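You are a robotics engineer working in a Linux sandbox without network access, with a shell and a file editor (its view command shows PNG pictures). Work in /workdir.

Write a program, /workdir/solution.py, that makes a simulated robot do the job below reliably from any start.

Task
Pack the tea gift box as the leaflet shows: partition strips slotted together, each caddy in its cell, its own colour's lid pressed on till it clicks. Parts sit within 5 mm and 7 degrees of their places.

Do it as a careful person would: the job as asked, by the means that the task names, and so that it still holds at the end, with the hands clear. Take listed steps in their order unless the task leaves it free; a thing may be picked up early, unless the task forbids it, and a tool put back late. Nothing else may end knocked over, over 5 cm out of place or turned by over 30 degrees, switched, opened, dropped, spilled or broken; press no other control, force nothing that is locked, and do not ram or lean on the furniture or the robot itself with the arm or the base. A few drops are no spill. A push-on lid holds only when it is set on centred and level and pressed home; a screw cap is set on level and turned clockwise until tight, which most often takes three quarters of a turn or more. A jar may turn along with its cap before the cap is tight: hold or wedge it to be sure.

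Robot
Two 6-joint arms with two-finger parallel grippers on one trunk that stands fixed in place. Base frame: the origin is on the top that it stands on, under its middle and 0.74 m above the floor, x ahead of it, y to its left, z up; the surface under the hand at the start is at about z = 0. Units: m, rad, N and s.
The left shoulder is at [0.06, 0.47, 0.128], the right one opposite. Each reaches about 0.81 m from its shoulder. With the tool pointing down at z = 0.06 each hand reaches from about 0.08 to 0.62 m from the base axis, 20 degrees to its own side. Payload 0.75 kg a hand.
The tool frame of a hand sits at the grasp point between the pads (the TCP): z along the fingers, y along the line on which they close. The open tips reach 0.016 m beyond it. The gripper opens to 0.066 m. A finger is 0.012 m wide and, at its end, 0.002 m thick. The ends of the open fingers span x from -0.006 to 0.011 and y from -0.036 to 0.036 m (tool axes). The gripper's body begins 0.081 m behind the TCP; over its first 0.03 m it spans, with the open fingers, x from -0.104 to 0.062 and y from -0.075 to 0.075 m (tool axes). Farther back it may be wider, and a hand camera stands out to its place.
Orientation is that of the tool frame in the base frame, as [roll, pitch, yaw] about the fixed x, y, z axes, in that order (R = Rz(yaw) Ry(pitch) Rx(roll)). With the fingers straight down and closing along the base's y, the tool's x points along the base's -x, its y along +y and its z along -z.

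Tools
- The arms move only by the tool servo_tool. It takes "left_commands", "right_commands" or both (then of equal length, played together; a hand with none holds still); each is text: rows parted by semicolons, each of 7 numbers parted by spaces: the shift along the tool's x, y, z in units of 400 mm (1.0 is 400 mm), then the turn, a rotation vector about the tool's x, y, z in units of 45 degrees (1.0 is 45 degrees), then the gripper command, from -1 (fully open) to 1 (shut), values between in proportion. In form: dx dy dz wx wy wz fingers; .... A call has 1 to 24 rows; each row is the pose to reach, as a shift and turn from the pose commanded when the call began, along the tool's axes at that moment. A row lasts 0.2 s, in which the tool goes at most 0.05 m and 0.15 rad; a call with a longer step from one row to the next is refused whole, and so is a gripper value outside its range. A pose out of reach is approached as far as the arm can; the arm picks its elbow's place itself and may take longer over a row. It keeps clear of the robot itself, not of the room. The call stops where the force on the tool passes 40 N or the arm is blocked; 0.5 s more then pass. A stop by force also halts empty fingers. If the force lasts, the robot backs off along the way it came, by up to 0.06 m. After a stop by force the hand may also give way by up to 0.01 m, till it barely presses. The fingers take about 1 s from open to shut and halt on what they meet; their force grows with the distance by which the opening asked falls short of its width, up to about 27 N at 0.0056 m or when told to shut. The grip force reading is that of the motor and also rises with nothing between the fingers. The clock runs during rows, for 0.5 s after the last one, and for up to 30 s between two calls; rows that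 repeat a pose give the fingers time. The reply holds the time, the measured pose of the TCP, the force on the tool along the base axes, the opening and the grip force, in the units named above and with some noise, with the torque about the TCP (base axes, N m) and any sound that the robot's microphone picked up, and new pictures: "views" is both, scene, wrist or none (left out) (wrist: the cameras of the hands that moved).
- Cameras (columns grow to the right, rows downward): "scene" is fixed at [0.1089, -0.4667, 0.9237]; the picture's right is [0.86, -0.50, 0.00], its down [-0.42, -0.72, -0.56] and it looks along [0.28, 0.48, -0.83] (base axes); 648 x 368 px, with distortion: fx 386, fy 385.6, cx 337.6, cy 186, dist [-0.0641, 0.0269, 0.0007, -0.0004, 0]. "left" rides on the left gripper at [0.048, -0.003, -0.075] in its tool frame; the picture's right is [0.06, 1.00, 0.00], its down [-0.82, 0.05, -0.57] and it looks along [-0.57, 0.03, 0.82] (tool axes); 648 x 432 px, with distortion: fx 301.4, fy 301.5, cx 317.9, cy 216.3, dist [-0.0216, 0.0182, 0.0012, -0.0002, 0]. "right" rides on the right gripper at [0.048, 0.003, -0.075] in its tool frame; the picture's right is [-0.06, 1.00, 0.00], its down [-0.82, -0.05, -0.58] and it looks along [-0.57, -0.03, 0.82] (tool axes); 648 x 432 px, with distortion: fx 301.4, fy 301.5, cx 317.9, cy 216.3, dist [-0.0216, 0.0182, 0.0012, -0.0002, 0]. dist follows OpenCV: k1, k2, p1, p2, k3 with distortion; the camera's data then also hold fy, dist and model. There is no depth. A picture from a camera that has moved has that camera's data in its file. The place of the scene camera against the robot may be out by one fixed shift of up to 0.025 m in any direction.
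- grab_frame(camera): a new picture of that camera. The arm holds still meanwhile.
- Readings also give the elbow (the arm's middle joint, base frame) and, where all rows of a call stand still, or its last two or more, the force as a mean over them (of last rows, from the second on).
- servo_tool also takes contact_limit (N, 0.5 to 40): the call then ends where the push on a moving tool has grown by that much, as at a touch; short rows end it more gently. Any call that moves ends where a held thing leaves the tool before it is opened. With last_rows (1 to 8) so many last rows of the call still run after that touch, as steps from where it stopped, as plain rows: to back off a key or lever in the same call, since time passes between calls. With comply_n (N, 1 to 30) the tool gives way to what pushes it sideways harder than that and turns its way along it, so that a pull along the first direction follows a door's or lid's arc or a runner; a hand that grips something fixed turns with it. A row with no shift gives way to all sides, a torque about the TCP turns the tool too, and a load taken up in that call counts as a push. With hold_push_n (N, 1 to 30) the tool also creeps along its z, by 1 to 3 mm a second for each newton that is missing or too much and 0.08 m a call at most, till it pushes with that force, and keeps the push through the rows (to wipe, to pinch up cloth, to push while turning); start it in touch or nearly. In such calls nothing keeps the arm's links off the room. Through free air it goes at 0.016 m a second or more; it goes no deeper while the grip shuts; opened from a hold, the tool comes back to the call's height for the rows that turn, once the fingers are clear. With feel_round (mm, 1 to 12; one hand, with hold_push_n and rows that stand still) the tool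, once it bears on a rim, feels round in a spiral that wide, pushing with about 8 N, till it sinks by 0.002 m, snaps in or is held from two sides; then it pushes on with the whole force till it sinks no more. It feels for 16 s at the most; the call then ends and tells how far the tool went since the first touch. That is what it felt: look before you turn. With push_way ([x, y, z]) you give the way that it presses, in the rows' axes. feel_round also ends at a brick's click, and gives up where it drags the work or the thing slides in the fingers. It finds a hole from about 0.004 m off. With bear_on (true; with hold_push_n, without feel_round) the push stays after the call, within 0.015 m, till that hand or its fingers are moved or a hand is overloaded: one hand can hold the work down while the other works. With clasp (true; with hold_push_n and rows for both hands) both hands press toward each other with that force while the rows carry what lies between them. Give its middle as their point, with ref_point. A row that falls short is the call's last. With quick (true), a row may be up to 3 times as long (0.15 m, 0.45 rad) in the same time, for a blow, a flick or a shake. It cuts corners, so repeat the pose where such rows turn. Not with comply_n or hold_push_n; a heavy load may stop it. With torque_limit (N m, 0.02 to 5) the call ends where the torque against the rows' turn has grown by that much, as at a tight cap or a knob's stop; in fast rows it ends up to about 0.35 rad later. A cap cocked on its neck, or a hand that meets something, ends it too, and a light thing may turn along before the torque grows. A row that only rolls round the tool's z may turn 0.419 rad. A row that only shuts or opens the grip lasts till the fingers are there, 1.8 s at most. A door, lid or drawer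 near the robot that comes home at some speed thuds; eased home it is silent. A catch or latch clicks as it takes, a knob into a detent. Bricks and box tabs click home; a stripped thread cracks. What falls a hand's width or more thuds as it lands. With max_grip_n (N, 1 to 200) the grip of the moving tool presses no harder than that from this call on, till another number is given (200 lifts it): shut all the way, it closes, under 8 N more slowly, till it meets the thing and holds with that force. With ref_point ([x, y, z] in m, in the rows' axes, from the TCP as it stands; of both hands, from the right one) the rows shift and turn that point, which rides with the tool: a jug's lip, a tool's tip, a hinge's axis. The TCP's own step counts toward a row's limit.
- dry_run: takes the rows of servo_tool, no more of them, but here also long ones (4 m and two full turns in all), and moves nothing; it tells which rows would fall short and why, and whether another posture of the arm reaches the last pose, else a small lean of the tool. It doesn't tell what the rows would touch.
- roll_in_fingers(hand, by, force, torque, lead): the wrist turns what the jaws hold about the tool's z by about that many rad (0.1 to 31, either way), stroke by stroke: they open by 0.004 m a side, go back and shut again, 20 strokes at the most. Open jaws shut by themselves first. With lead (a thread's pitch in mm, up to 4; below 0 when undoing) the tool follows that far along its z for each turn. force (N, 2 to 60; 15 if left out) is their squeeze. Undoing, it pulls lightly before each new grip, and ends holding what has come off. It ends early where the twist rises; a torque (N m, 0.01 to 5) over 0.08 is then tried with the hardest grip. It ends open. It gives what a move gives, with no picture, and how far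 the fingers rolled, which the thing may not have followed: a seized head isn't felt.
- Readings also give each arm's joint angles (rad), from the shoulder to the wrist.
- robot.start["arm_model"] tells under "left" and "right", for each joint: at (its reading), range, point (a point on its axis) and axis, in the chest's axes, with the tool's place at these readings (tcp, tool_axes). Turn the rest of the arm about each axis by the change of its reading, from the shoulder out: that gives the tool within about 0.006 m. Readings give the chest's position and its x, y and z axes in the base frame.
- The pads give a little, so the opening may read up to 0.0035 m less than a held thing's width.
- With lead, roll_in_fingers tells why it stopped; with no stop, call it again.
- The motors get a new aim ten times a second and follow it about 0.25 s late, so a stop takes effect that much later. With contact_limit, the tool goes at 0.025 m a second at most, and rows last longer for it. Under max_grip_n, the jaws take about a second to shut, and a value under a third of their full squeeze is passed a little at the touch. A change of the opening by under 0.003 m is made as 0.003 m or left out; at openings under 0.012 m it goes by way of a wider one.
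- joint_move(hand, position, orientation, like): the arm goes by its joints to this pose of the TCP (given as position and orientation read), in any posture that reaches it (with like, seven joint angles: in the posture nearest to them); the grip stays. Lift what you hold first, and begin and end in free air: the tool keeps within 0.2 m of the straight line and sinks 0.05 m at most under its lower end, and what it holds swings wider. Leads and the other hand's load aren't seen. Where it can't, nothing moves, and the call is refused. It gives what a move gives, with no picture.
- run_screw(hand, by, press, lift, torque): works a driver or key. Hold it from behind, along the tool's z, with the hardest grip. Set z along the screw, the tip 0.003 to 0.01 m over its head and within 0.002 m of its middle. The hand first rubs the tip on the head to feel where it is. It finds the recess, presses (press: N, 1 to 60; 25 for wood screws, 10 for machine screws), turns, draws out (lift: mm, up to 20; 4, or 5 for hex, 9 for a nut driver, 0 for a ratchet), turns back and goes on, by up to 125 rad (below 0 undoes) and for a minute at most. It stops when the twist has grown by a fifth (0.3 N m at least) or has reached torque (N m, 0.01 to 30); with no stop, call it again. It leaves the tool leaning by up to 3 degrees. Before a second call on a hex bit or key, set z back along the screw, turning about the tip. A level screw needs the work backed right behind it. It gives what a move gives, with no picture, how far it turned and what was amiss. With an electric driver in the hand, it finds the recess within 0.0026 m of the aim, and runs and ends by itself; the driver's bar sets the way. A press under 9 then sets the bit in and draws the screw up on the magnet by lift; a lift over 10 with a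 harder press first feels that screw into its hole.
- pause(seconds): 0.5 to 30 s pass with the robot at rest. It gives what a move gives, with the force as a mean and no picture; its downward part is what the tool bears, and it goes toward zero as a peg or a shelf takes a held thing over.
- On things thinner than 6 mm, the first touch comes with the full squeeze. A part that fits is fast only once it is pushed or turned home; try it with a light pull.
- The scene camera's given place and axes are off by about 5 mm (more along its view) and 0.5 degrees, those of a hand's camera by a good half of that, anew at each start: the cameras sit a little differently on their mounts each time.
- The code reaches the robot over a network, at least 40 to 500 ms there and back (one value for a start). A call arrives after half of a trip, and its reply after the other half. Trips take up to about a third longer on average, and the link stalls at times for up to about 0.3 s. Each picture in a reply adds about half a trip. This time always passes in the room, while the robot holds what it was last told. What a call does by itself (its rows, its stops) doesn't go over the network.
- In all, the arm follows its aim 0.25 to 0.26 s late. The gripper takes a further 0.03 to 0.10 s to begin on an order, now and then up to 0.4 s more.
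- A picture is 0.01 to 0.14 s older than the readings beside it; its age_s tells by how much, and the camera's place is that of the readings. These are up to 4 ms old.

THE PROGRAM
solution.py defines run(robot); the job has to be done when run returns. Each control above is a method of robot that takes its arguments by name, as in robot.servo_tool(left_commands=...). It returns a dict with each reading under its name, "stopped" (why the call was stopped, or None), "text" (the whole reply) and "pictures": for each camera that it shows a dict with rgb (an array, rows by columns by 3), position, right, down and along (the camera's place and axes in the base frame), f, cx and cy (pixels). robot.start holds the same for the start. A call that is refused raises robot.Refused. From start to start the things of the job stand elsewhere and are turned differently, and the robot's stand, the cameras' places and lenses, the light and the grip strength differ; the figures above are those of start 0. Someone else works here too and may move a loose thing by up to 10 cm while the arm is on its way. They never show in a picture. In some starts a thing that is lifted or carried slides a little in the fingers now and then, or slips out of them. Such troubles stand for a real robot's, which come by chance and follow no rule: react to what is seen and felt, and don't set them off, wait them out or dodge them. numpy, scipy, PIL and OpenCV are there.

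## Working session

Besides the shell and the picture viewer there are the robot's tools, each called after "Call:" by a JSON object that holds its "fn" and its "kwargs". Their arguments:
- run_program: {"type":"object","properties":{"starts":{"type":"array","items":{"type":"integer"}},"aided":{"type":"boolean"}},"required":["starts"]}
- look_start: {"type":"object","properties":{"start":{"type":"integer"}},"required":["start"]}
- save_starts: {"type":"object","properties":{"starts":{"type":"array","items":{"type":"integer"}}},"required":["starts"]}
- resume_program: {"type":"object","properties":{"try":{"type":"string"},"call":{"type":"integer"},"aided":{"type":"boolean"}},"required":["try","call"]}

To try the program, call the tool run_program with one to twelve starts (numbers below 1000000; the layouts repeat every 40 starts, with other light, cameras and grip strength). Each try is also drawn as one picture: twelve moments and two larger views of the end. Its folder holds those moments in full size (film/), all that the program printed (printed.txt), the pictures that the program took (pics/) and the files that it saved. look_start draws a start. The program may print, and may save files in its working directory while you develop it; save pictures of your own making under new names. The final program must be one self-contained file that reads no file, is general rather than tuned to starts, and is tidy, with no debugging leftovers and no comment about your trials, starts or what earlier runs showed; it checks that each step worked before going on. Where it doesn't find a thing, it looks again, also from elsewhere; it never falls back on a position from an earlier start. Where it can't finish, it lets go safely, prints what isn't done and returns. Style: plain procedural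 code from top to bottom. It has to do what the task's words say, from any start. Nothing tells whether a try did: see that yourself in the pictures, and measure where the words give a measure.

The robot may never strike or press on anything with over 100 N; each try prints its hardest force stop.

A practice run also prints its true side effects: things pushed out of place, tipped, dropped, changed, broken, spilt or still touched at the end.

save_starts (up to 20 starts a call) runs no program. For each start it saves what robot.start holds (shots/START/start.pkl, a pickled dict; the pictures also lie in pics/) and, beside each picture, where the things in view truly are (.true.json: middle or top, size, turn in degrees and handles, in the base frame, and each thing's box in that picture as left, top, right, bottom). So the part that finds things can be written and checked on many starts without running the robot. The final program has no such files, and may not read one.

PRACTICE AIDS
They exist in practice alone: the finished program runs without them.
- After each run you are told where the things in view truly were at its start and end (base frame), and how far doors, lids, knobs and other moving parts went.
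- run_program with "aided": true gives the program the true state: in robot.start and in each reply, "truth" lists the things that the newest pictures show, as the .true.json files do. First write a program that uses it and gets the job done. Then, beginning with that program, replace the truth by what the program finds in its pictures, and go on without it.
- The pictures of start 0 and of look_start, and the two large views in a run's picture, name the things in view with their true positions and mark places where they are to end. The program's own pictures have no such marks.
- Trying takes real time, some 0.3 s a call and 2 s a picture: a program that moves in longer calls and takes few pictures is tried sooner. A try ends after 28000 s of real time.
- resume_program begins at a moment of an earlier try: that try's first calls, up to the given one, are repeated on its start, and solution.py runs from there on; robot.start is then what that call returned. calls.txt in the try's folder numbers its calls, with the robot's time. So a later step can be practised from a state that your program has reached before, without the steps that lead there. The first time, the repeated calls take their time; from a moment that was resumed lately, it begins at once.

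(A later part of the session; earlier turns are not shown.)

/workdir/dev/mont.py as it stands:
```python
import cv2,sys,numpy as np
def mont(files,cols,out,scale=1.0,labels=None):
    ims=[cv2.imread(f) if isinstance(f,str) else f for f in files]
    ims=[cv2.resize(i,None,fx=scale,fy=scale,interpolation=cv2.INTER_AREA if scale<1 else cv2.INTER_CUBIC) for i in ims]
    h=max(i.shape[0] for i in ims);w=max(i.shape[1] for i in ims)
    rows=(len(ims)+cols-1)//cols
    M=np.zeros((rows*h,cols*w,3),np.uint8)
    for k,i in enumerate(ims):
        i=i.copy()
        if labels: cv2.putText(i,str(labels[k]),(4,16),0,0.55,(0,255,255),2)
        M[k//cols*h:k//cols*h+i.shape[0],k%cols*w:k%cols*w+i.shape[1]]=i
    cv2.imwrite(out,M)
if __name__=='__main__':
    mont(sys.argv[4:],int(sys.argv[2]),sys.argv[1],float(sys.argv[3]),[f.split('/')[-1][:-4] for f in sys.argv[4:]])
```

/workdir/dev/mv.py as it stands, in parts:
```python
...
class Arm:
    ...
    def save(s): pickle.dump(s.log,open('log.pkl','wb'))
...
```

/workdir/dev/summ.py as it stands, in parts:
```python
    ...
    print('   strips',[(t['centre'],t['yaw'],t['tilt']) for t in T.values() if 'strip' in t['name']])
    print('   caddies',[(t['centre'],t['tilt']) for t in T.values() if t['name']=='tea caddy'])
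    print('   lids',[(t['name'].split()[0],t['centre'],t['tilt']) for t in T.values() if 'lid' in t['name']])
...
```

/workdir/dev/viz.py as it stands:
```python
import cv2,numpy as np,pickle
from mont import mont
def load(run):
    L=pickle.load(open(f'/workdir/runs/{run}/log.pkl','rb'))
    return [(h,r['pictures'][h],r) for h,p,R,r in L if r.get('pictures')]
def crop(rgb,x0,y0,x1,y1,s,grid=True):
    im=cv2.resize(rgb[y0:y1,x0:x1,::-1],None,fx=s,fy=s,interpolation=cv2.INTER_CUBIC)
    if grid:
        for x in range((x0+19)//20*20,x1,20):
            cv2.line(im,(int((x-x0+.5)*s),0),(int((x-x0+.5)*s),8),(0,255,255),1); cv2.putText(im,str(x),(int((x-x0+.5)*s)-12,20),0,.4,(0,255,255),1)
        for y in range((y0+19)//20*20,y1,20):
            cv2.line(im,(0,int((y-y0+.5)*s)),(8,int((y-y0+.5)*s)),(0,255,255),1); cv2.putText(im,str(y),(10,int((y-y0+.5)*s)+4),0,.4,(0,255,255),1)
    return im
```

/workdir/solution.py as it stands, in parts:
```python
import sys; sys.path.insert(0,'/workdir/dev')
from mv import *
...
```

View /workdir/tmp/m1.png

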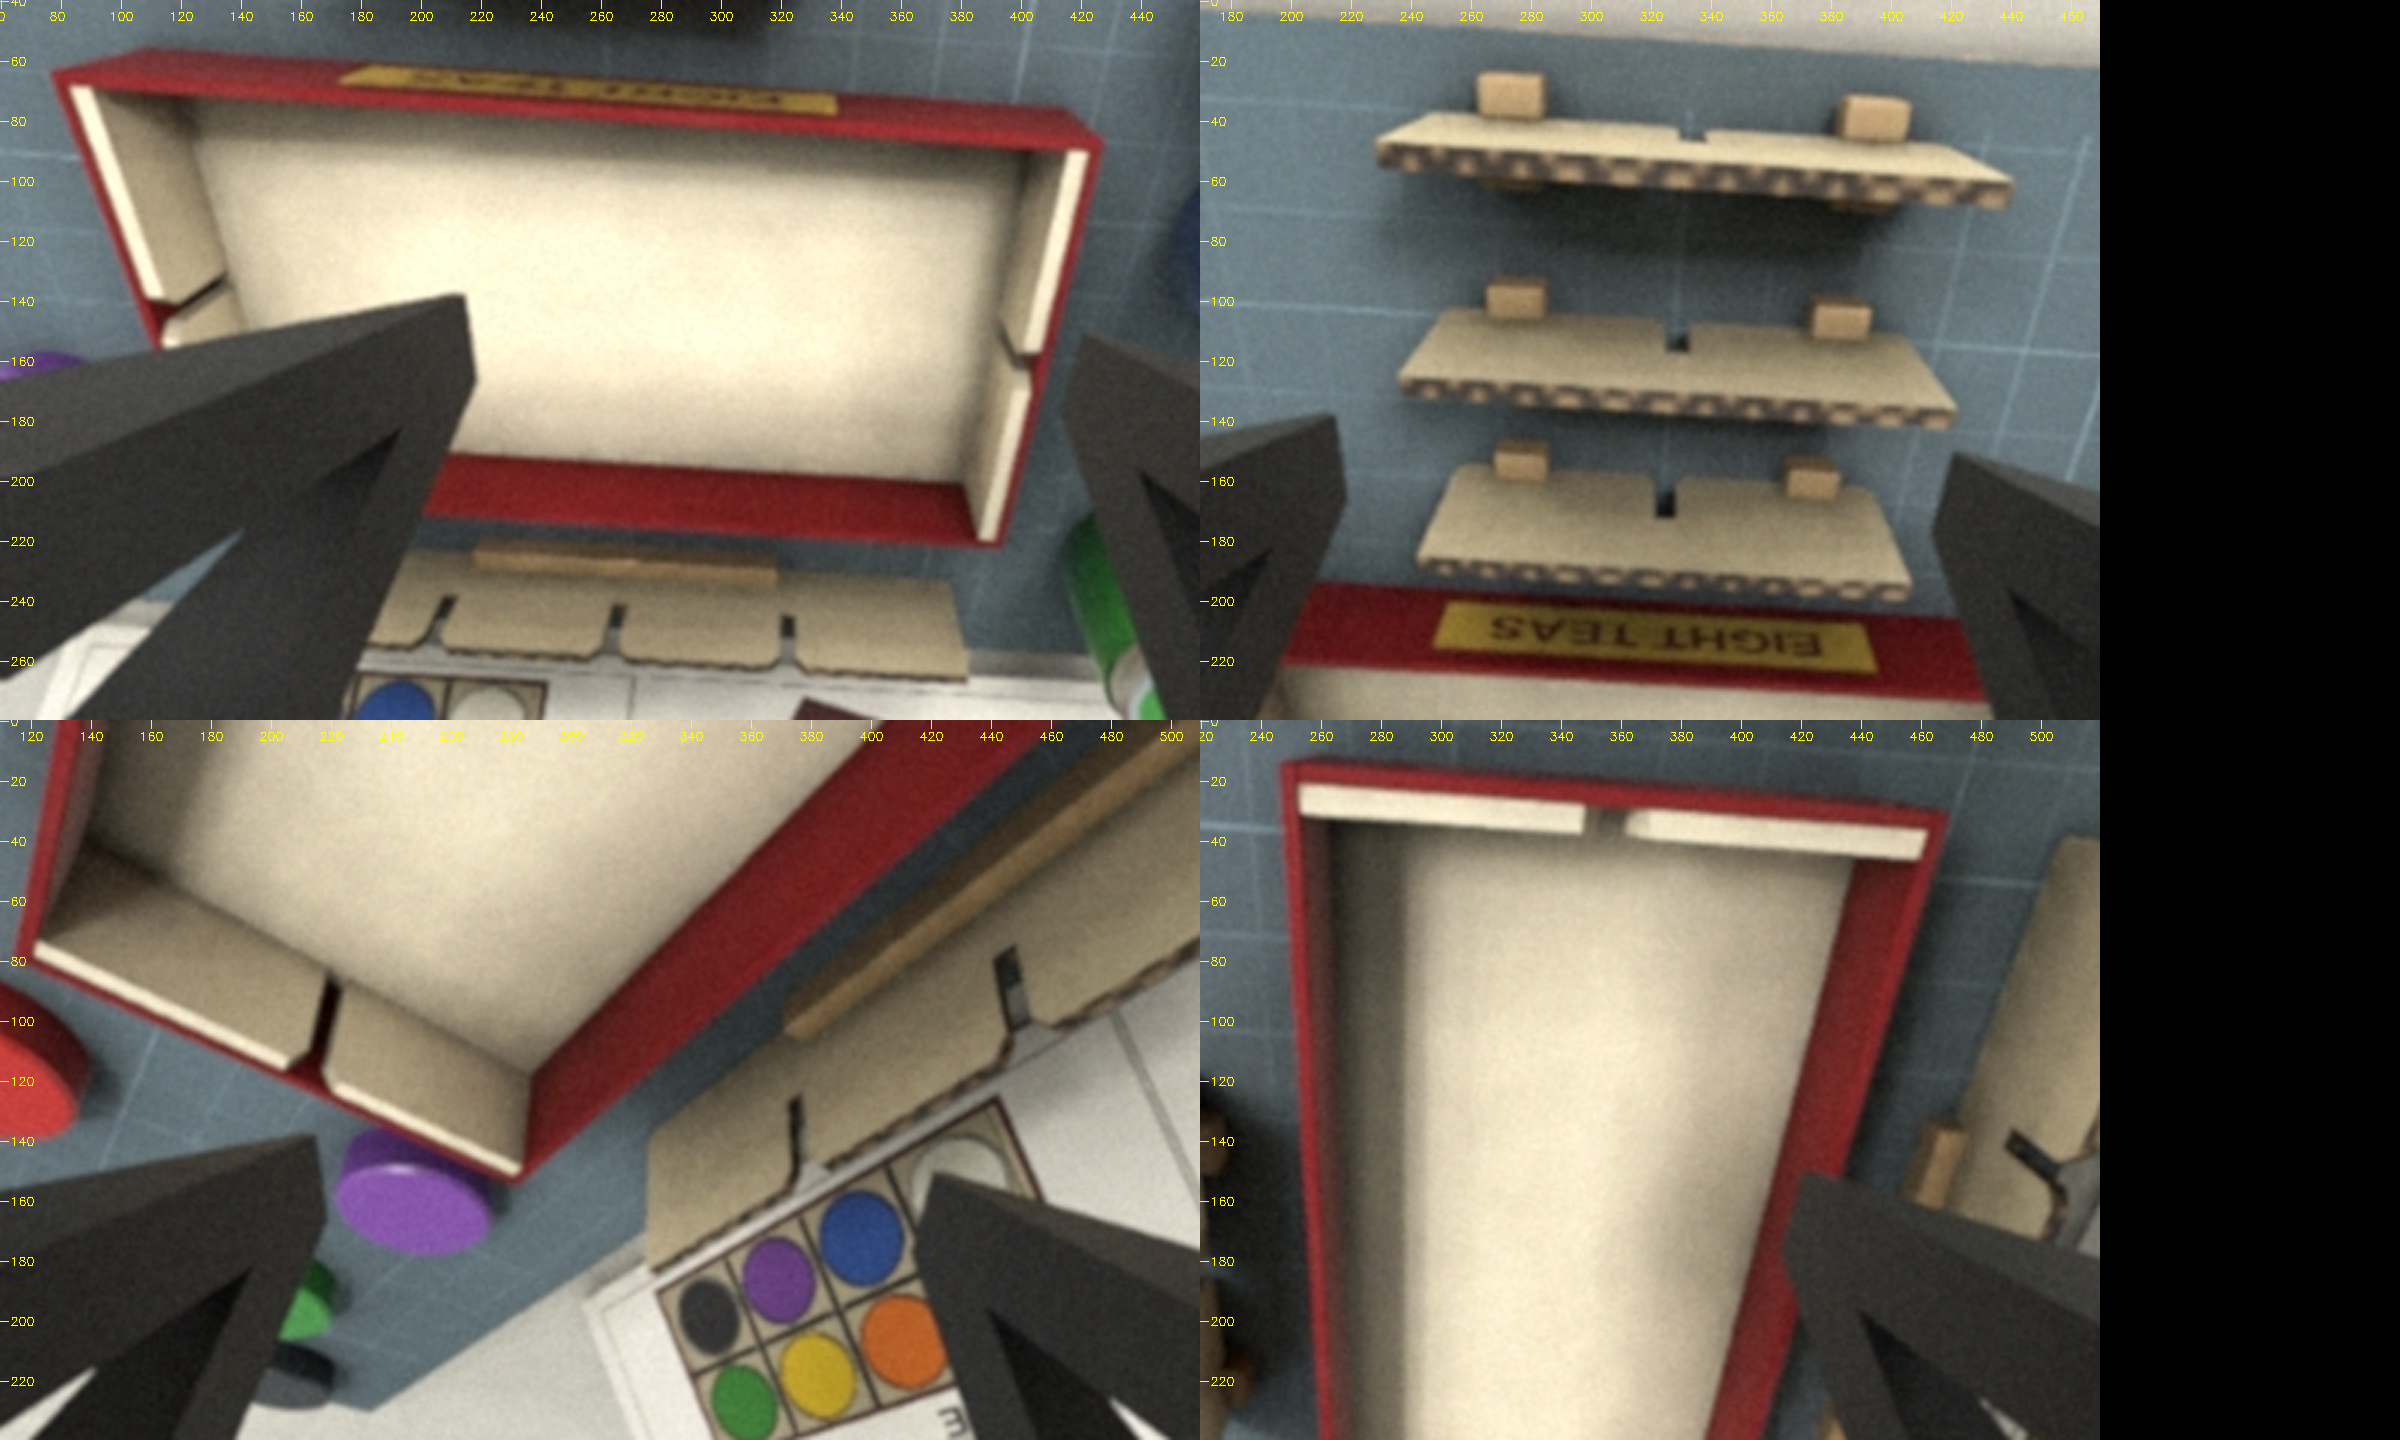

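```bash
cd /workdir; cat > dev/cam.py <<'E'
import cv2,numpy as np
from scipy.spatial.transform import Rotation as Ro
_M={}
def undist(p):
    K=np.array([[p['f'],0,p['cx']],[0,p['fy'],p['cy']],[0,0,1.]])
    return cv2.undistort(p['rgb'],K,np.array(p['dist'],float)),K
def campose(p):
    R=np.array([p['right'],p['down'],p['along']]).T
    u,_,v=np.linalg.svd(R)
    return np.array(p['position'],float),u@v
def proj(K,c,R,X):
    Y=(np.asarray(X,float)-c)@R
    return Y[...,:2]/Y[...,2:]*[K[0,0],K[1,1]]+K[:2,2]
def ray(K,R,uv):
    uv=np.asarray(uv,float)
    return np.concatenate([(uv-K[:2,2])/[K[0,0],K[1,1]],np.ones(uv.shape[:-1]+(1,))],-1)@R.T
def onz(K,c,R,uv,z):
    d=ray(K,R,uv); return c+d*((z-c[2])/d[...,2:])
E
python3 -c "
import sys;sys.path.insert(0,'dev')
from viz import *
from cam import *
from scipy.optimize import least_squares
P=load('005_start10')
# PnP on picture 3 with strip corners
h,p,r=P[3]; im,K=undist(p); c,R=campose(p)
uv=np.array([[228,48],[440,59],[236,125],[421.5,136],[242,184],[406.5,194]],float)
X=np.array([[x-.002,y,.054] for x in (.234,.272,.310) for y in (-.0515,.0515)])
uv=cv2.undistortPoints(uv[:,None],K,np.array(p['dist']),P=K)[:,0]
print(proj(K,c,R,X)-uv)
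f=lambda v:(proj(K,c+v[:3],Ro.from_rotvec(v[3:]).as_matrix()@R,X)-uv).ravel()
s=least_squares(f,np.zeros(6));print(s.x[:3]*1000,np.degrees(s.x[3:]),s.fun.round(1))
c2,R2=c+s.x[:3],Ro.from_rotvec(s.x[3:]).as_matrix()@R
print(onz(K,c2,R2,[[251,199],[390,207],[200,194]],0.008))
out=[]
for k in [1,3,8,21,23,28]:
    h,p,r=P[k]; im,K=undist(p); c,R=campose(p); im=im[:,:,::-1].copy()
    for x,l in [(.234,.103),(.272,.103),(.31,.103),(.497,.218)]:
        q=proj(K,c,R,[[x,-l/2,.008],[x,l/2,.008],[x,l/2,.054],[x,-l/2,.054]])
        cv2.polylines(im,[np.int32(q*16)],True,(0,255,0),1,cv2.LINE_AA,4)
    out.append(im)
mont(out,3,'tmp/m1.png')
"
```

```text
[[-16.26125338   0.86087227]
 [-12.45183764   2.89093391]
 [-13.93832202   2.95156736]
 [-11.72524994   1.72784293]
 [-11.99783432   4.66946411]
 [-10.46981844   2.25835376]]
[0.60273452 1.17303395 3.29679355] [-2.45628661 -0.04308313 -0.50107348] [-0.5 -0.5 -0.   0.5  0.1 -0.3 -0.3 -0.4  0.8  0.4  0.1  0.3]
[[ 0.3481592  -0.05994538  0.008     ]
 [ 0.34776398  0.05527565  0.008     ]
 [ 0.34627899 -0.10214474  0.008     ]]
```

View /workdir/tmp/m1.png

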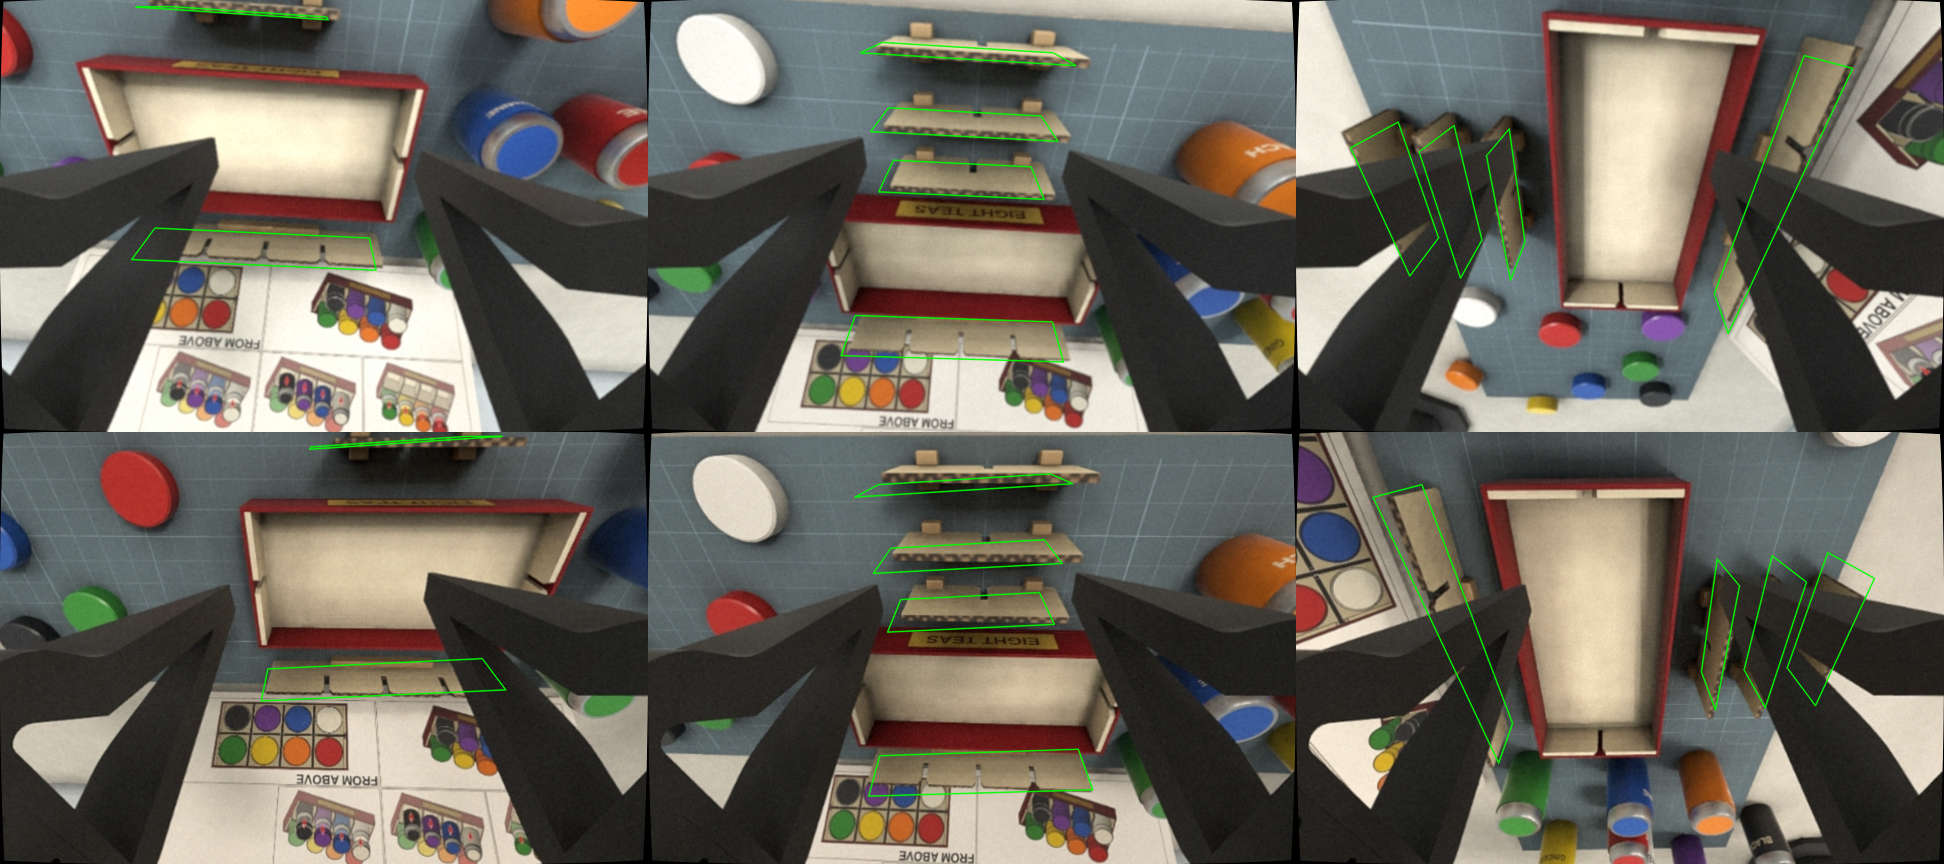

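```bash
cd /workdir; cat > dev/ba.py <<'E'
import sys;sys.path.insert(0,'/workdir/dev')
from viz import *
from cam import *
from scipy.optimize import least_squares
from scipy.ndimage import map_coordinates
RED=np.array([1,-1,0.]);WARM=np.array([1,0,-1.]);LUM=np.ones(3)/3
G0=dict(cx=.402,cy=0,a=.0545,b=.1125,H=.044,t=.0025,tb=.0025,zf=.0105,lin=.005,mx0=.205,mx1=.545,my0=-.39,my1=.39,lz=.044)
def solids(g,y0=0):
    cx,cy,a,b,H,t,tb=[g[k] for k in 'cx cy a b H t tb'.split()]
    S=[[cx-a,cy-b,.008,cx-a+t,cy+b,H],[cx+a-t,cy-b,.008,cx+a,cy+b,H],[cx-a,cy-b,.008,cx+a,cy-b+tb+g['lin'],H],[cx-a,cy+b-tb-g['lin'],.008,cx+a,cy+b,H]]
    for x,l in [(.234,.103),(.272,.103),(.31,.103),(.497,.218)]: S.append([x-.002,y0-l/2,.008,x+.002,y0+l/2,.054])
    return np.array(S)
def edges(g,y0=0):
    "list of (A,B,inward point offset,channel,kind, faces)"
    cx,cy,a,b,H,t,tb,zf=[g[k] for k in 'cx cy a b H t tb zf'.split()]
    E=[]
    def cub(lo,hi,ch,bottom=True):
        lo=np.array(lo);hi=np.array(hi)
        for ax in range(3):
            u,v=[k for k in range(3) if k!=ax]
            for su in (-1,1):
                for sv in (-1,1):
                    A=lo.copy();A[u]=hi[u] if su>0 else lo[u];A[v]=hi[v] if sv>0 else lo[v];B=A.copy();B[ax]=hi[ax]
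                    E.append((A,B,np.eye(3)[u]*su,np.eye(3)[v]*sv,ch,1))
    cub([cx-a,cy-b,.008],[cx+a,cy+b,H],RED)
    for x,l in [(.234,.103),(.272,.103),(.31,.103),(.497,.218)]: cub([x-.002,y0-l/2,.008],[x+.002,y0+l/2,.054],WARM)
    cub([g['mx0'],g['my0'],0.0079],[g['mx1'],g['my1'],.008],-WARM*.5-LUM*.5)
    Z=np.array([0,0,1.])
    for s in (-1,1):
        bi=b-tb-g['lin']
        E.append((np.array([cx+s*(a-t),cy-bi,H]),np.array([cx+s*(a-t),cy+bi,H]),Z,np.array([-s,0,0.]),RED,1))
        E.append((np.array([cx+s*(a-t),cy-bi,zf]),np.array([cx+s*(a-t),cy+bi,zf]),np.array([-s,0,0.]),-Z,RED,0))
        for x0,x1 in [(-a+t,-.006),(.006,a-t)]:
            E.append((np.array([cx+x0,cy+s*(b-tb),g['lz']]),np.array([cx+x1,cy+s*(b-tb),g['lz']]),Z,np.array([0,-s,0.]),RED,2))
            E.append((np.array([cx+x0,cy+s*bi,g['lz']]),np.array([cx+x1,cy+s*bi,g['lz']]),Z,np.array([0,-s,0.]),LUM,2))
    return E
def hidden(c,X,S,cyl):
    d=X-c; d=np.where(np.abs(d)<1e-9,1e-9,d)
    t0=(S[None,:,:3]+3e-4-c)/d[:,None];t1=(S[None,:,3:]-3e-4-c)/d[:,None]
    lo=np.minimum(t0,t1).max(2);hi=np.maximum(t0,t1).min(2)
    h=((lo<hi)&(lo<1)&(hi>0)).any(1)
    for (x,y,z) in cyl:
        for zz in np.linspace(-.035,.035,8):
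            P=c+d*((z+zz-c[2])/d[:,2:]); h|=(np.hypot(P[:,0]-x,P[:,1]-y)<.027)&(z+zz>X[:,2])
    return h
def samples(g,c,R,K,mask,cyl):
    E=edges(g);out=[]
    for k,(A,B,n1,n2,ch,kind) in enumerate(E):
        L=np.linalg.norm(B-A)
        if L<.01: continue
        n=int(L/.004); u=(np.arange(n)+.5)/n; u=u[(u*L>.003)&((1-u)*L>.003)]
        X=A+u[:,None]*(B-A); v=c-A
        f1,f2=v@n1>0,v@n2>0
        if kind==1:
            if f1==f2: continue
            inw=-n2 if f1 else -n1
        else:
            if not f1: continue
            inw=-n2
        for uu,x in zip(u,X): out.append((k,uu,*x,*((B-A)/L),*inw,*ch))
    o=np.array(out); X=o[:,2:5]
    ok=((X-c)@R[:,2]>.03)&~hidden(c,X,solids(g),cyl); o=o[ok];X=o[:,2:5]
    p=proj(K,c,R,X); t=proj(K,c,R,X+o[:,5:8]*1e-4)-p; t/=np.linalg.norm(t,axis=1)[:,None]
    n=t[:,::-1]*[1,-1]; n*=np.sign(((proj(K,c,R,X+o[:,8:11]*1e-4)-p)*n).sum(1))[:,None]
    ok=(p[:,0]>8)&(p[:,0]<640)&(p[:,1]>8)&(p[:,1]<424)
    o,p,n=o[ok],p[ok],n[ok]; ok=mask[p[:,1].astype(int),p[:,0].astype(int)]==0
    return o[ok],p[ok],n[ok]
def measure(im,o,p,n,w):
    s=np.arange(-w-1.5,w+1.6,.5); t=n[:,::-1]*[1,-1]; pr=0
    for k in (-1.5,0,1.5):
        Q=(p[:,None]+n[:,None]*s[None,:,None]+k*t[:,None]).astype(np.float32)
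        pr=pr+cv2.remap(im,Q[...,0],Q[...,1],cv2.INTER_LINEAR)/3
    f=(pr*o[:,None,11:14]).sum(2); g=f[:,4:]-f[:,:-4]; s=s[2:-2]
    j=np.argmax(g[:,1:-1]*np.exp(-.5*(s[1:-1]/w)**2),1)+1; i=np.arange(len(p))
    a,b,cc=g[i,j-1],g[i,j],g[i,j+1]; ok=(b>=a)&(b>=cc)&(b>8)
    return s[j]+.25*(a-cc)/np.minimum(a-2*b+cc,-1e-6),ok
def fmask(h):
    m=np.zeros((432,648),np.uint8)
    cv2.fillPoly(m,[np.int32([[0,170],[235,125],[245,190],[140,432],[0,432]]),np.int32([[648,170],[415,125],[400,190],[490,432],[648,432]])],1)
    return m
def track(V,g,ws):
    for w in ws:
        o,p,n=samples(g,V['c'],V['R'],V['K'],V['m'],V['cyl']); d,ok=measure(V['im'],o,p,n,w)
        o,p,n,d=o[ok],p[ok],n[ok],d[ok]; q=p+n*d[:,None]
        def f(v): return np.r_[((proj(V['K'],V['c']+v[:3],Ro.from_rotvec(v[3:]).as_matrix()@V['R'],o[:,2:5])-q)*n).sum(1),(V['c']+v[:3]-V['c0'])*w*100]
        s=least_squares(f,np.zeros(6),loss='cauchy',f_scale=w/6,x_scale=[.2]*3+[1]*3)
        V['c']=V['c']+s.x[:3];V['R']=Ro.from_rotvec(s.x[3:]).as_matrix()@V['R']
    V['obs']=(o,q,n); V['res']=s.fun[:-3]
def views(run):
    P=load(run);Vs=[]
    for h,p,r in P:
        im,K=undist(p);c,R=campose(p)
        Vs.append(dict(h=h,im=cv2.GaussianBlur(im.astype(np.float32),(0,0),.6),K=K,c=c,R=R,c0=c,R0=R,m=fmask(h),r=r,cyl=[t['centre'] for t in r['truth'] if t['name']=='tea caddy']))
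    return Vs
def draw(V,g):
    im=V['im'][:,:,::-1].astype(np.uint8).copy()
    o,p,n=samples(g,V['c'],V['R'],V['K'],V['m'],V['cyl'])
    for q in p: cv2.circle(im,tuple(np.int32(q*16)),12,(0,255,0),-1,cv2.LINE_AA,4)
    return im
def ba(Vs,g,keys):
    def f(x):
        gg=dict(g);gg.update({k:g[k]+x[i] for i,k in enumerate(keys)});E=edges(gg);A=np.array([e[0] for e in E]);B=np.array([e[1] for e in E]);out=[]
        for V in Vs:
            o,q,n=V['obs'];k=o[:,0].astype(int);X=A[k]+o[:,1:2]*(B[k]-A[k])
            r=((proj(V['K'],V['c'],V['R'],X)-q)*n).sum(1)
            if 'J' not in V:
                V['J']=np.array([(((proj(V['K'],V['c']+v[:3],Ro.from_rotvec(v[3:]).as_matrix()@V['R'],X)-q)*n).sum(1)-r)/1e-5 for v in np.eye(6)*1e-5]).T
                V['w']=1/np.sqrt(1+(r/.7)**2)
            J=V['J']*V['w'][:,None];r=r*V['w']
            out.append(r-J@np.linalg.lstsq(J,r,rcond=None)[0])
        return np.concatenate(out+[x*100])
    for V in Vs: V.pop('J',None)
    s=least_squares(f,np.zeros(len(keys)),diff_step=None,x_scale=1e-3,max_nfev=4)
    for i,k in enumerate(keys): g[k]+=s.x[i]
if __name__=='__main__':
    Vs=views('005_start10');g=dict(G0)
    for it,ws in enumerate([[24,16,12,8,6],[10,6,4],[6,4],[6,3],[4,3],[3,2],[3,2]]):
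        for V in Vs: track(V,g,ws)
        ba(Vs,g,list(g))
        print({k:round(v*1000,2) for k,v in g.items()},np.median(np.abs(np.concatenate([V['res'] for V in Vs]))))
    for V in Vs:
        track(V,g,[3,2])
    pickle.dump((g,[{k:v for k,v in V.items() if k not in('im','r','m')} for V in Vs]),open('/workdir/tmp/ba.pkl','wb'))
    for k,V in enumerate(Vs): print(k,V['h'],len(V['res']),np.median(np.abs(V['res'])).round(2),((V['c']-V['c0'])*1000).round(1),np.degrees(Ro.from_matrix(V['R']@V['R0'].T).as_rotvec()).round(2))
    mont([draw(Vs[k],g) for k in [1,3,8,21,28,33]],3,'/workdir/tmp/m1.png')
E
time python3 dev/ba.py
```

```text
{'cx': np.float64(401.4), 'cy': np.float64(0.04), 'a': np.float64(54.79), 'b': np.float64(112.87), 'H': np.float64(44.17), 't': np.float64(2.69), 'tb': np.float64(2.56), 'zf': np.float64(12.85), 'lin': np.float64(4.63), 'mx0': np.float64(207.43), 'mx1': np.float64(544.1), 'my0': np.float64(-389.24), 'my1': np.float64(389.58), 'lz': np.float64(43.18)} 0.48488550716736434
{'cx': np.float64(401.1), 'cy': np.float64(0.08), 'a': np.float64(54.91), 'b': np.float64(112.92), 'H': np.float64(44.24), 't': np.float64(2.77), 'tb': np.float64(2.51), 'zf': np.float64(13.71), 'lin': np.float64(4.58), 'mx0': np.float64(208.86), 'mx1': np.float64(543.47), 'my0': np.float64(-388.6), 'my1': np.float64(389.12), 'lz': np.float64(42.87)} 0.30618424137845507
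{'cx': np.float64(400.86), 'cy': np.float64(0.06), 'a': np.float64(55.01), 'b': np.float64(112.96), 'H': np.float64(44.24), 't': np.float64(2.79), 'tb': np.float64(2.46), 'zf': np.float64(14.1), 'lin': np.float64(4.53), 'mx0': np.float64(209.95), 'mx1': np.float64(543.02), 'my0': np.float64(-388.11), 'my1': np.float64(388.97), 'lz': np.float64(42.61)} 0.2789340581246988
{'cx': np.float64(400.74), 'cy': np.float64(0.05), 'a': np.float64(55.1), 'b': np.float64(112.98), 'H': np.float64(44.16), 't': np.float64(2.82), 'tb': np.float64(2.44), 'zf': np.float64(14.23), 'lin': np.float64(4.51), 'mx0': np.float64(210.68), 'mx1': np.float64(542.63), 'my0': np.float64(-387.56), 'my1': np.float64(388.61), 'lz': np.float64(42.45)} 0.21623013312188494
{'cx': np.float64(400.61), 'cy': np.float64(0.02), 'a': np.float64(55.18), 'b': np.float64(112.99), 'H': np.float64(44.08), 't': np.float64(2.81), 'tb': np.float64(2.44), 'zf': np.float64(14.23), 'lin': np.float64(4.51), 'mx0': np.float64(211.15), 'mx1': np.float64(542.21), 'my0': np.float64(-386.92), 'my1': np.float64(388.28), 'lz': np.float64(42.35)} 0.19446702177425684
{'cx': np.float64(400.49), 'cy': np.float64(0.01), 'a': np.float64(55.21), 'b': np.float64(112.97), 'H': np.float64(44.0), 't': np.float64(2.79), 'tb': np.float64(2.45), 'zf': np.float64(14.17), 'lin': np.float64(4.52), 'mx0': np.float64(211.34), 'mx1': np.float64(541.78), 'my0': np.float64(-386.34), 'my1': np.float64(387.95), 'lz': np.float64(42.28)} 0.13525964386809708
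{'cx': np.float64(400.39), 'cy': np.float64(0.03), 'a': np.float64(55.23), 'b': np.float64(112.91), 'H': np.float64(43.94), 't': np.float64(2.72), 'tb': np.float64(2.45), 'zf': np.float64(14.07), 'lin': np.float64(4.52), 'mx0': np.float64(211.56), 'mx1': np.float64(541.37), 'my0': np.float64(-385.62), 'my1': np.float64(387.41), 'lz': np.float64(42.21)} 0.1302795980328436
0 left 197 0.12 [ 2.7 -7.4  4.4] [ 0.02 -0.27  0.19]
1 left 223 0.12 [ 1.6 -2.4  2.3] [-1.09 -0.39  0.03]
2 left 185 0.16 [-1.4 -3.2  0.9] [-1.16 -1.14  0.05]
3 left 255 0.14 [-1.5 -3.3  0.8] [-1.17 -0.88 -0.01]
4 left 263 0.13 [-3.6 -8.6 16.7] [-1.25  1.28  0.01]
5 left 239 0.14 [ 0.7 -7.4  3.7] [-0.63 -0.21  0.25]
6 left 194 0.11 [ 2.6 -2.6  2.4] [-1.6  -0.05 -0.32]
7 left 95 0.11 [-21.3 -18.9   1.3] [ 1.2  -6.61  2.65]
8 left 277 0.18 [-1.  -4.3 -0. ] [-1.5  -0.57 -0.04]
9 left 140 0.2 [-8.4 -1.   4.5] [-1.4  -1.82  1.93]
10 left 354 0.16 [-1.5 -3.  -2.7] [-1.47 -1.    0.  ]
11 left 338 0.12 [-1.6  1.4  8.4] [-0.62 -0.66  0.17]
12 left 282 0.13 [-2.7 -7.4  3.1] [-0.23 -0.87  0.51]
13 left 327 0.09 [-1.5 -1.5  9.2] [-0.88 -0.38  0.13]
14 left 190 0.08 [-2.9 -0.9 20. ] [-0.34 -1.5   0.08]
15 left 129 0.14 [-7.3  0.  12.5] [-1.03 -2.84  0.02]
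16 left 118 0.13 [-8.6 -0.8  5. ] [-0.87 -1.34  0.21]
17 left 156 0.16 [ -8.8 -18.7  22.3] [1.67 0.7  1.16]
18 left 124 0.17 [-5.8 -1.6  1.8] [-0.81 -2.03 -0.67]
19 left 231 0.13 [ 1.9 -2.9  2.3] [-1.   -0.4   0.03]
20 right 253 0.14 [ 6.2 -3.   7.9] [-2.44  1.19  2.84]
21 right 276 0.13 [ 5.9 -6.6  5.3] [-2.13  0.79  2.93]
22 right 211 0.14 [ 3.6 -7.9  4.7] [-1.93  0.09  3.1 ]
23 right 257 0.13 [ 3.1 -8.   2.9] [-2.07 -0.43  3.06]
24 right 236 0.15 [ 4.5  0.  10.8] [-3.11  0.72  1.82]
25 right 241 0.11 [ 9.1 -3.3  7.8] [-2.5   0.66  2.91]
26 right 220 0.12 [ 9.5 -6.6  4.6] [-2.15  0.2   3.26]
27 right 86 0.1 [-7.  -1.7 -1.4] [-3.7  -5.73  2.26]
28 right 244 0.18 [10.5 -5.5  5.6] [-1.39  0.83  3.41]
29 right 233 0.12 [ 9.3 -4.7  3.4] [-1.33 -0.2   3.41]
30 right 360 0.14 [ 9.5 -2.1  2.3] [-1.12  1.22  3.15]
31 right 351 0.15 [ 6.6  2.1 13.4] [-2.47  1.62  2.47]
32 right 296 0.15 [ 6.8 -0.2  8.9] [-2.14  1.15  2.45]
33 right 345 0.09 [ 7.8 -6.9 14.9] [-1.17  1.59  2.87]
34 right 186 0.07 [ 3.8 -6.  27.3] [-0.58  1.09  3.12]
35 right 87 0.25 [ 9.8 10.1 18.6] [-4.23  1.72  3.53]
36 right 103 0.12 [ 9.3 -9.5 19.8] [-0.99  2.66  3.43]
37 right 176 0.16 [-0.   3.8 27.1] [-4.53  1.69  2.23]
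38 right 177 0.12 [-8.  -5.4 13.5] [-2.21 -0.68  3.21]
39 right 235 0.1 [ 5.3 -5.6  6. ] [-2.36  0.71  2.9 ]
real	0m14.881s
user	0m16.509s
sys	0m0.302s
```

View /workdir/tmp/m1.png

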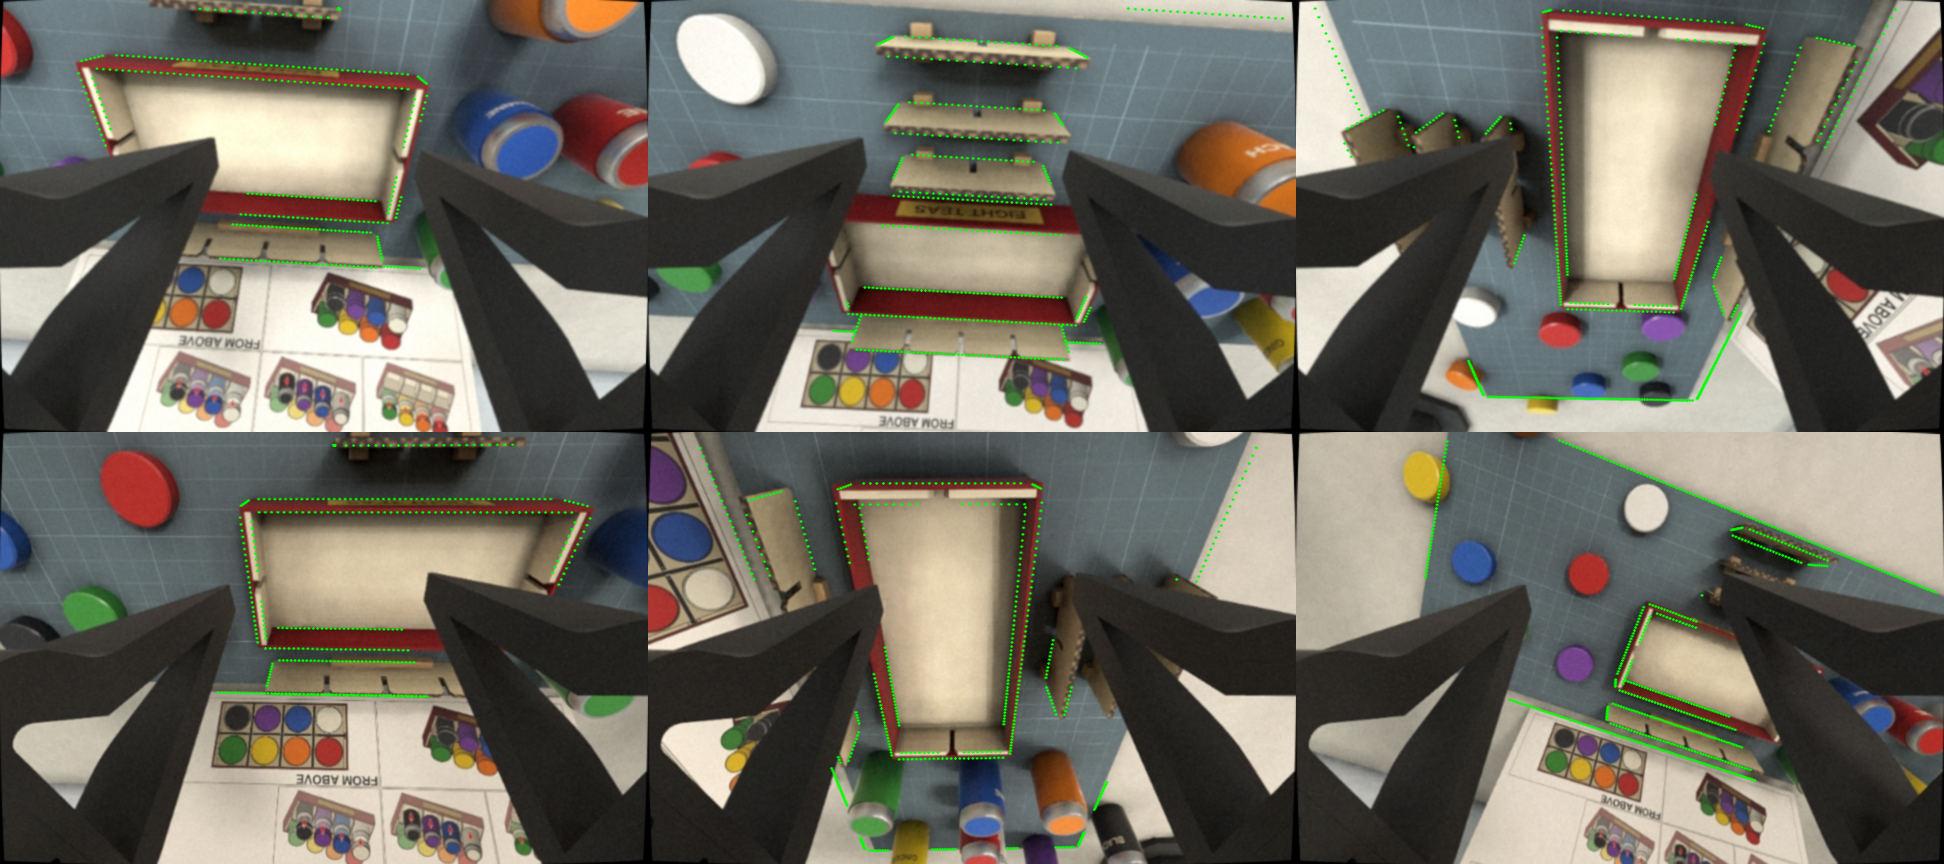

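```bash
cd /workdir; sed -i 's/^G0=.*/G0=dict(cx=.400,cy=0,a=.0553,b=.1129,H=.044,t=.0025,tb=.0025,zf=.013,lin=.0045,mx0=.219,mx1=.534,my0=-.38,my1=.38,lz=.043)/; s/x_scale=1e-3,max_nfev=4/max_nfev=8/; s/round(v\*1000,2)/round(float(v)*1000,2)/' dev/ba.py; python3 dev/ba.py | sed -n '5,100p'; cat > dev/mosaic.py <<'E'
from ba import *
g,Ws=pickle.load(open('/workdir/tmp/ba.pkl','rb'));Vs=views('005_start10')
xs=np.arange(.19,.56,.0004);ys=np.arange(-.41,.41,.0004)
X=np.stack(list(np.meshgrid(xs,ys,indexing='ij'))+[np.full((len(xs),len(ys)),.008)],-1)
acc=0;W=1e-9
for V,w in zip(Vs,Ws):
    if len(w['res'])<170: continue
    p=proj(V['K'],w['c'],w['R'],X).astype(np.float32);z=(X-w['c'])@w['R'][:,2]
    im=cv2.remap(V['im'],p[...,0],p[...,1],cv2.INTER_LINEAR);m=cv2.remap(1-V['m'],p[...,0],p[...,1],cv2.INTER_NEAREST)
    s=im.sum(2)+1;b=(im[...,2]-im[...,0])/s
    k=m*(z>0)*(b>.02)*(b<.16)*(s>150);k=cv2.erode(k.astype(np.uint8),np.ones((9,9)))
    l=np.log(s);l=l-cv2.GaussianBlur(l*k,(0,0),8)/(cv2.GaussianBlur(k.astype(np.float32),(0,0),8)+1e-6)
    wt=k*((w['c'][2]/np.linalg.norm(X-w['c'],axis=2)**2)**3)
    acc=acc+l*wt;W=W+wt
M=acc/W;np.save('/workdir/tmp/mos.npy',M)
cv2.imwrite('/workdir/tmp/a.png',np.clip(128+M*900,0,255))
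from scipy.signal import find_peaks
for ax,v in [(1,xs),(0,ys)]:
    pr=np.clip(M,-.2,.2).sum(ax)/((M!=0).sum(ax)+50);pk,_=find_peaks(pr,prominence=.02,distance=10);print([(round(v[k]*1000,1),round(pr[k],2)) for k in pk].__repr__().replace('np.float64',''))
E
cd dev; python3 mosaic.py
```

```text
{'cx': 400.17, 'cy': 0.05, 'a': 55.51, 'b': 113.31, 'H': 43.0, 't': 2.7, 'tb': 2.55, 'zf': 13.36, 'lin': 4.55, 'mx0': 217.4, 'mx1': 526.94, 'my0': -380.67, 'my1': 380.27, 'lz': 41.57} 0.14579054897617383
{'cx': 400.15, 'cy': 0.05, 'a': 55.53, 'b': 113.34, 'H': 42.87, 't': 2.71, 'tb': 2.57, 'zf': 13.24, 'lin': 4.57, 'mx0': 217.42, 'mx1': 526.79, 'my0': -380.34, 'my1': 379.97, 'lz': 41.47} 0.11091733856439419
{'cx': 400.15, 'cy': 0.04, 'a': 55.54, 'b': 113.35, 'H': 42.81, 't': 2.72, 'tb': 2.58, 'zf': 13.18, 'lin': 4.58, 'mx0': 217.42, 'mx1': 526.71, 'my0': -380.14, 'my1': 379.83, 'lz': 41.42} 0.10959130453096216
0 left 189 0.09 [ 0.5 -2.3  1. ] [-0.91 -0.71  0.05]
1 left 231 0.12 [-0.6 -1.9  1.2] [-1.16 -0.8  -0.  ]
2 left 182 0.13 [-0.4 -3.3  1.1] [-1.08 -0.78  0.02]
3 left 319 0.15 [-0.7 -3.1  1.3] [-1.23 -0.59  0.01]
4 left 346 0.13 [-0.6 -3.3  1.5] [-1.25 -0.47 -0.  ]
5 left 354 0.12 [-0.7 -5.1  1. ] [-1.13 -0.63  0.12]
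6 left 262 0.1 [-0.8 -5.1  2.4] [-1.16 -0.69  0.03]
7 left 188 0.09 [-0.  -3.1  3.3] [-1.4  -0.58 -0.06]
8 left 340 0.13 [-1.4 -5.1  0.9] [-1.15 -0.53  0.08]
9 left 262 0.1 [-1.3 -4.4  2.3] [-1.21 -0.58  0.3 ]
10 left 401 0.17 [-0.9 -3.9  0.4] [-0.96 -0.72  0.1 ]
11 left 358 0.1 [-3.8 -4.5  1. ] [-0.75 -1.51  0.05]
12 left 311 0.1 [-1.  -3.2 -0.8] [-1.06 -0.82  0.09]
13 left 328 0.09 [-1.1 -2.2 -0.8] [-1.   -0.89  0.15]
14 left 186 0.09 [ 0.2 -1.6 -0.6] [-0.57 -1.15  0.16]
15 left 117 0.09 [-2.4 -2.2 -2.6] [-0.45 -1.59  0.26]
16 left 151 0.09 [-0.8 -1.4 -1.5] [-1.06 -1.07  0.18]
17 left 177 0.11 [-0.1 -4.9  4.7] [-0.88 -0.06  0.17]
18 left 209 0.1 [-0.9 -1.9  2.1] [-0.99 -0.61 -0.03]
19 left 240 0.11 [-0.1 -2.2  1.3] [-1.13 -0.76  0.  ]
20 right 230 0.1 [ 3.8 -6.7  5.1] [-1.78  0.7   2.99]
21 right 257 0.11 [ 3.3 -8.   3.8] [-1.89  0.26  2.97]
22 right 222 0.13 [ 3.6 -8.3  3.7] [-1.88  0.11  3.12]
23 right 293 0.12 [ 4.  -7.8  3.1] [-2.1  -0.14  3.02]
24 right 399 0.11 [ 5.1 -8.   3.3] [-2.1  -0.17  3.06]
25 right 293 0.09 [ 7.9 -4.8  5.7] [-2.19  0.34  2.98]
26 right 252 0.11 [ 8.3 -5.7  4.4] [-2.32  0.06  3.09]
27 right 140 0.09 [ 7.2 -6.5  3. ] [-2.67 -0.6   3.  ]
28 right 344 0.12 [ 9.6 -1.2  5.5] [-1.9   0.84  3.05]
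29 right 198 0.11 [ 9.1 -3.   3.8] [-1.77 -0.15  3.41]
30 right 434 0.16 [ 9.6 -0.8  3.9] [-1.55  1.45  2.96]
31 right 431 0.16 [10.1  0.1  5.4] [-1.56  1.54  3.04]
32 right 320 0.08 [ 8.1 -3.9  6.3] [-1.43  1.24  2.76]
33 right 357 0.08 [ 6.7 -5.3  5.4] [-1.33  0.89  2.88]
34 right 184 0.07 [ 5.3 -5.6  5.7] [-0.57  1.27  3.11]
35 right 162 0.16 [ 6.2 -7.9  4.9] [-0.63  1.14  3.31]
36 right 133 0.1 [ 4.8 -8.2  3.7] [-0.88  0.49  3.42]
37 right 232 0.09 [ 5.5 -8.1  4.3] [-2.18 -0.08  3.08]
38 right 258 0.11 [ 1.2 -7.3  3.1] [-2.18  0.12  3.14]
39 right 246 0.1 [ 3.3 -7.5  4.4] [-1.98  0.3   2.96]
[((232.0), (0.03)), ((252.0), (0.03)), ((271.6), (0.05)), ((291.6), (0.03)), ((312.0), (0.03)), ((331.6), (0.03)), ((352.0), (0.02)), ((372.0), (0.05)), ((391.6), (0.02)), ((411.6), (0.02)), ((431.6), (0.02)), ((451.6), (0.01)), ((471.6), (0.03)), ((491.6), (0.01)), ((511.6), (0.02))]
[((-384.8), (0.02)), ((-374.4), (0.01)), ((-360.4), (0.02)), ((-340.4), (0.01)), ((-320.4), (0.01)), ((-300.4), (0.04)), ((-280.0), (0.02)), ((-260.4), (0.02)), ((-240.0), (0.03)), ((-220.4), (0.03)), ((-200.4), (0.04)), ((-180.4), (0.01)), ((-140.0), (0.01)), ((-100.4), (0.02)), ((-40.4), (0.0)), ((-20.4), (0.01)), ((0.0), (0.03)), ((19.6), (0.01)), ((60.0), (0.05)), ((80.0), (0.05)), ((100.0), (0.09)), ((120.0), (0.04)), ((140.0), (0.03)), ((160.0), (0.01)), ((200.8), (0.04)), ((240.8), (0.01)), ((299.6), (0.01)), ((339.6), (0.02)), ((359.6), (0.02))][ WARN:0@7.642] global loadsave.cpp:1063 imwrite_ Unsupported depth image for selected encoder is fallbacked to CV_8U.
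```

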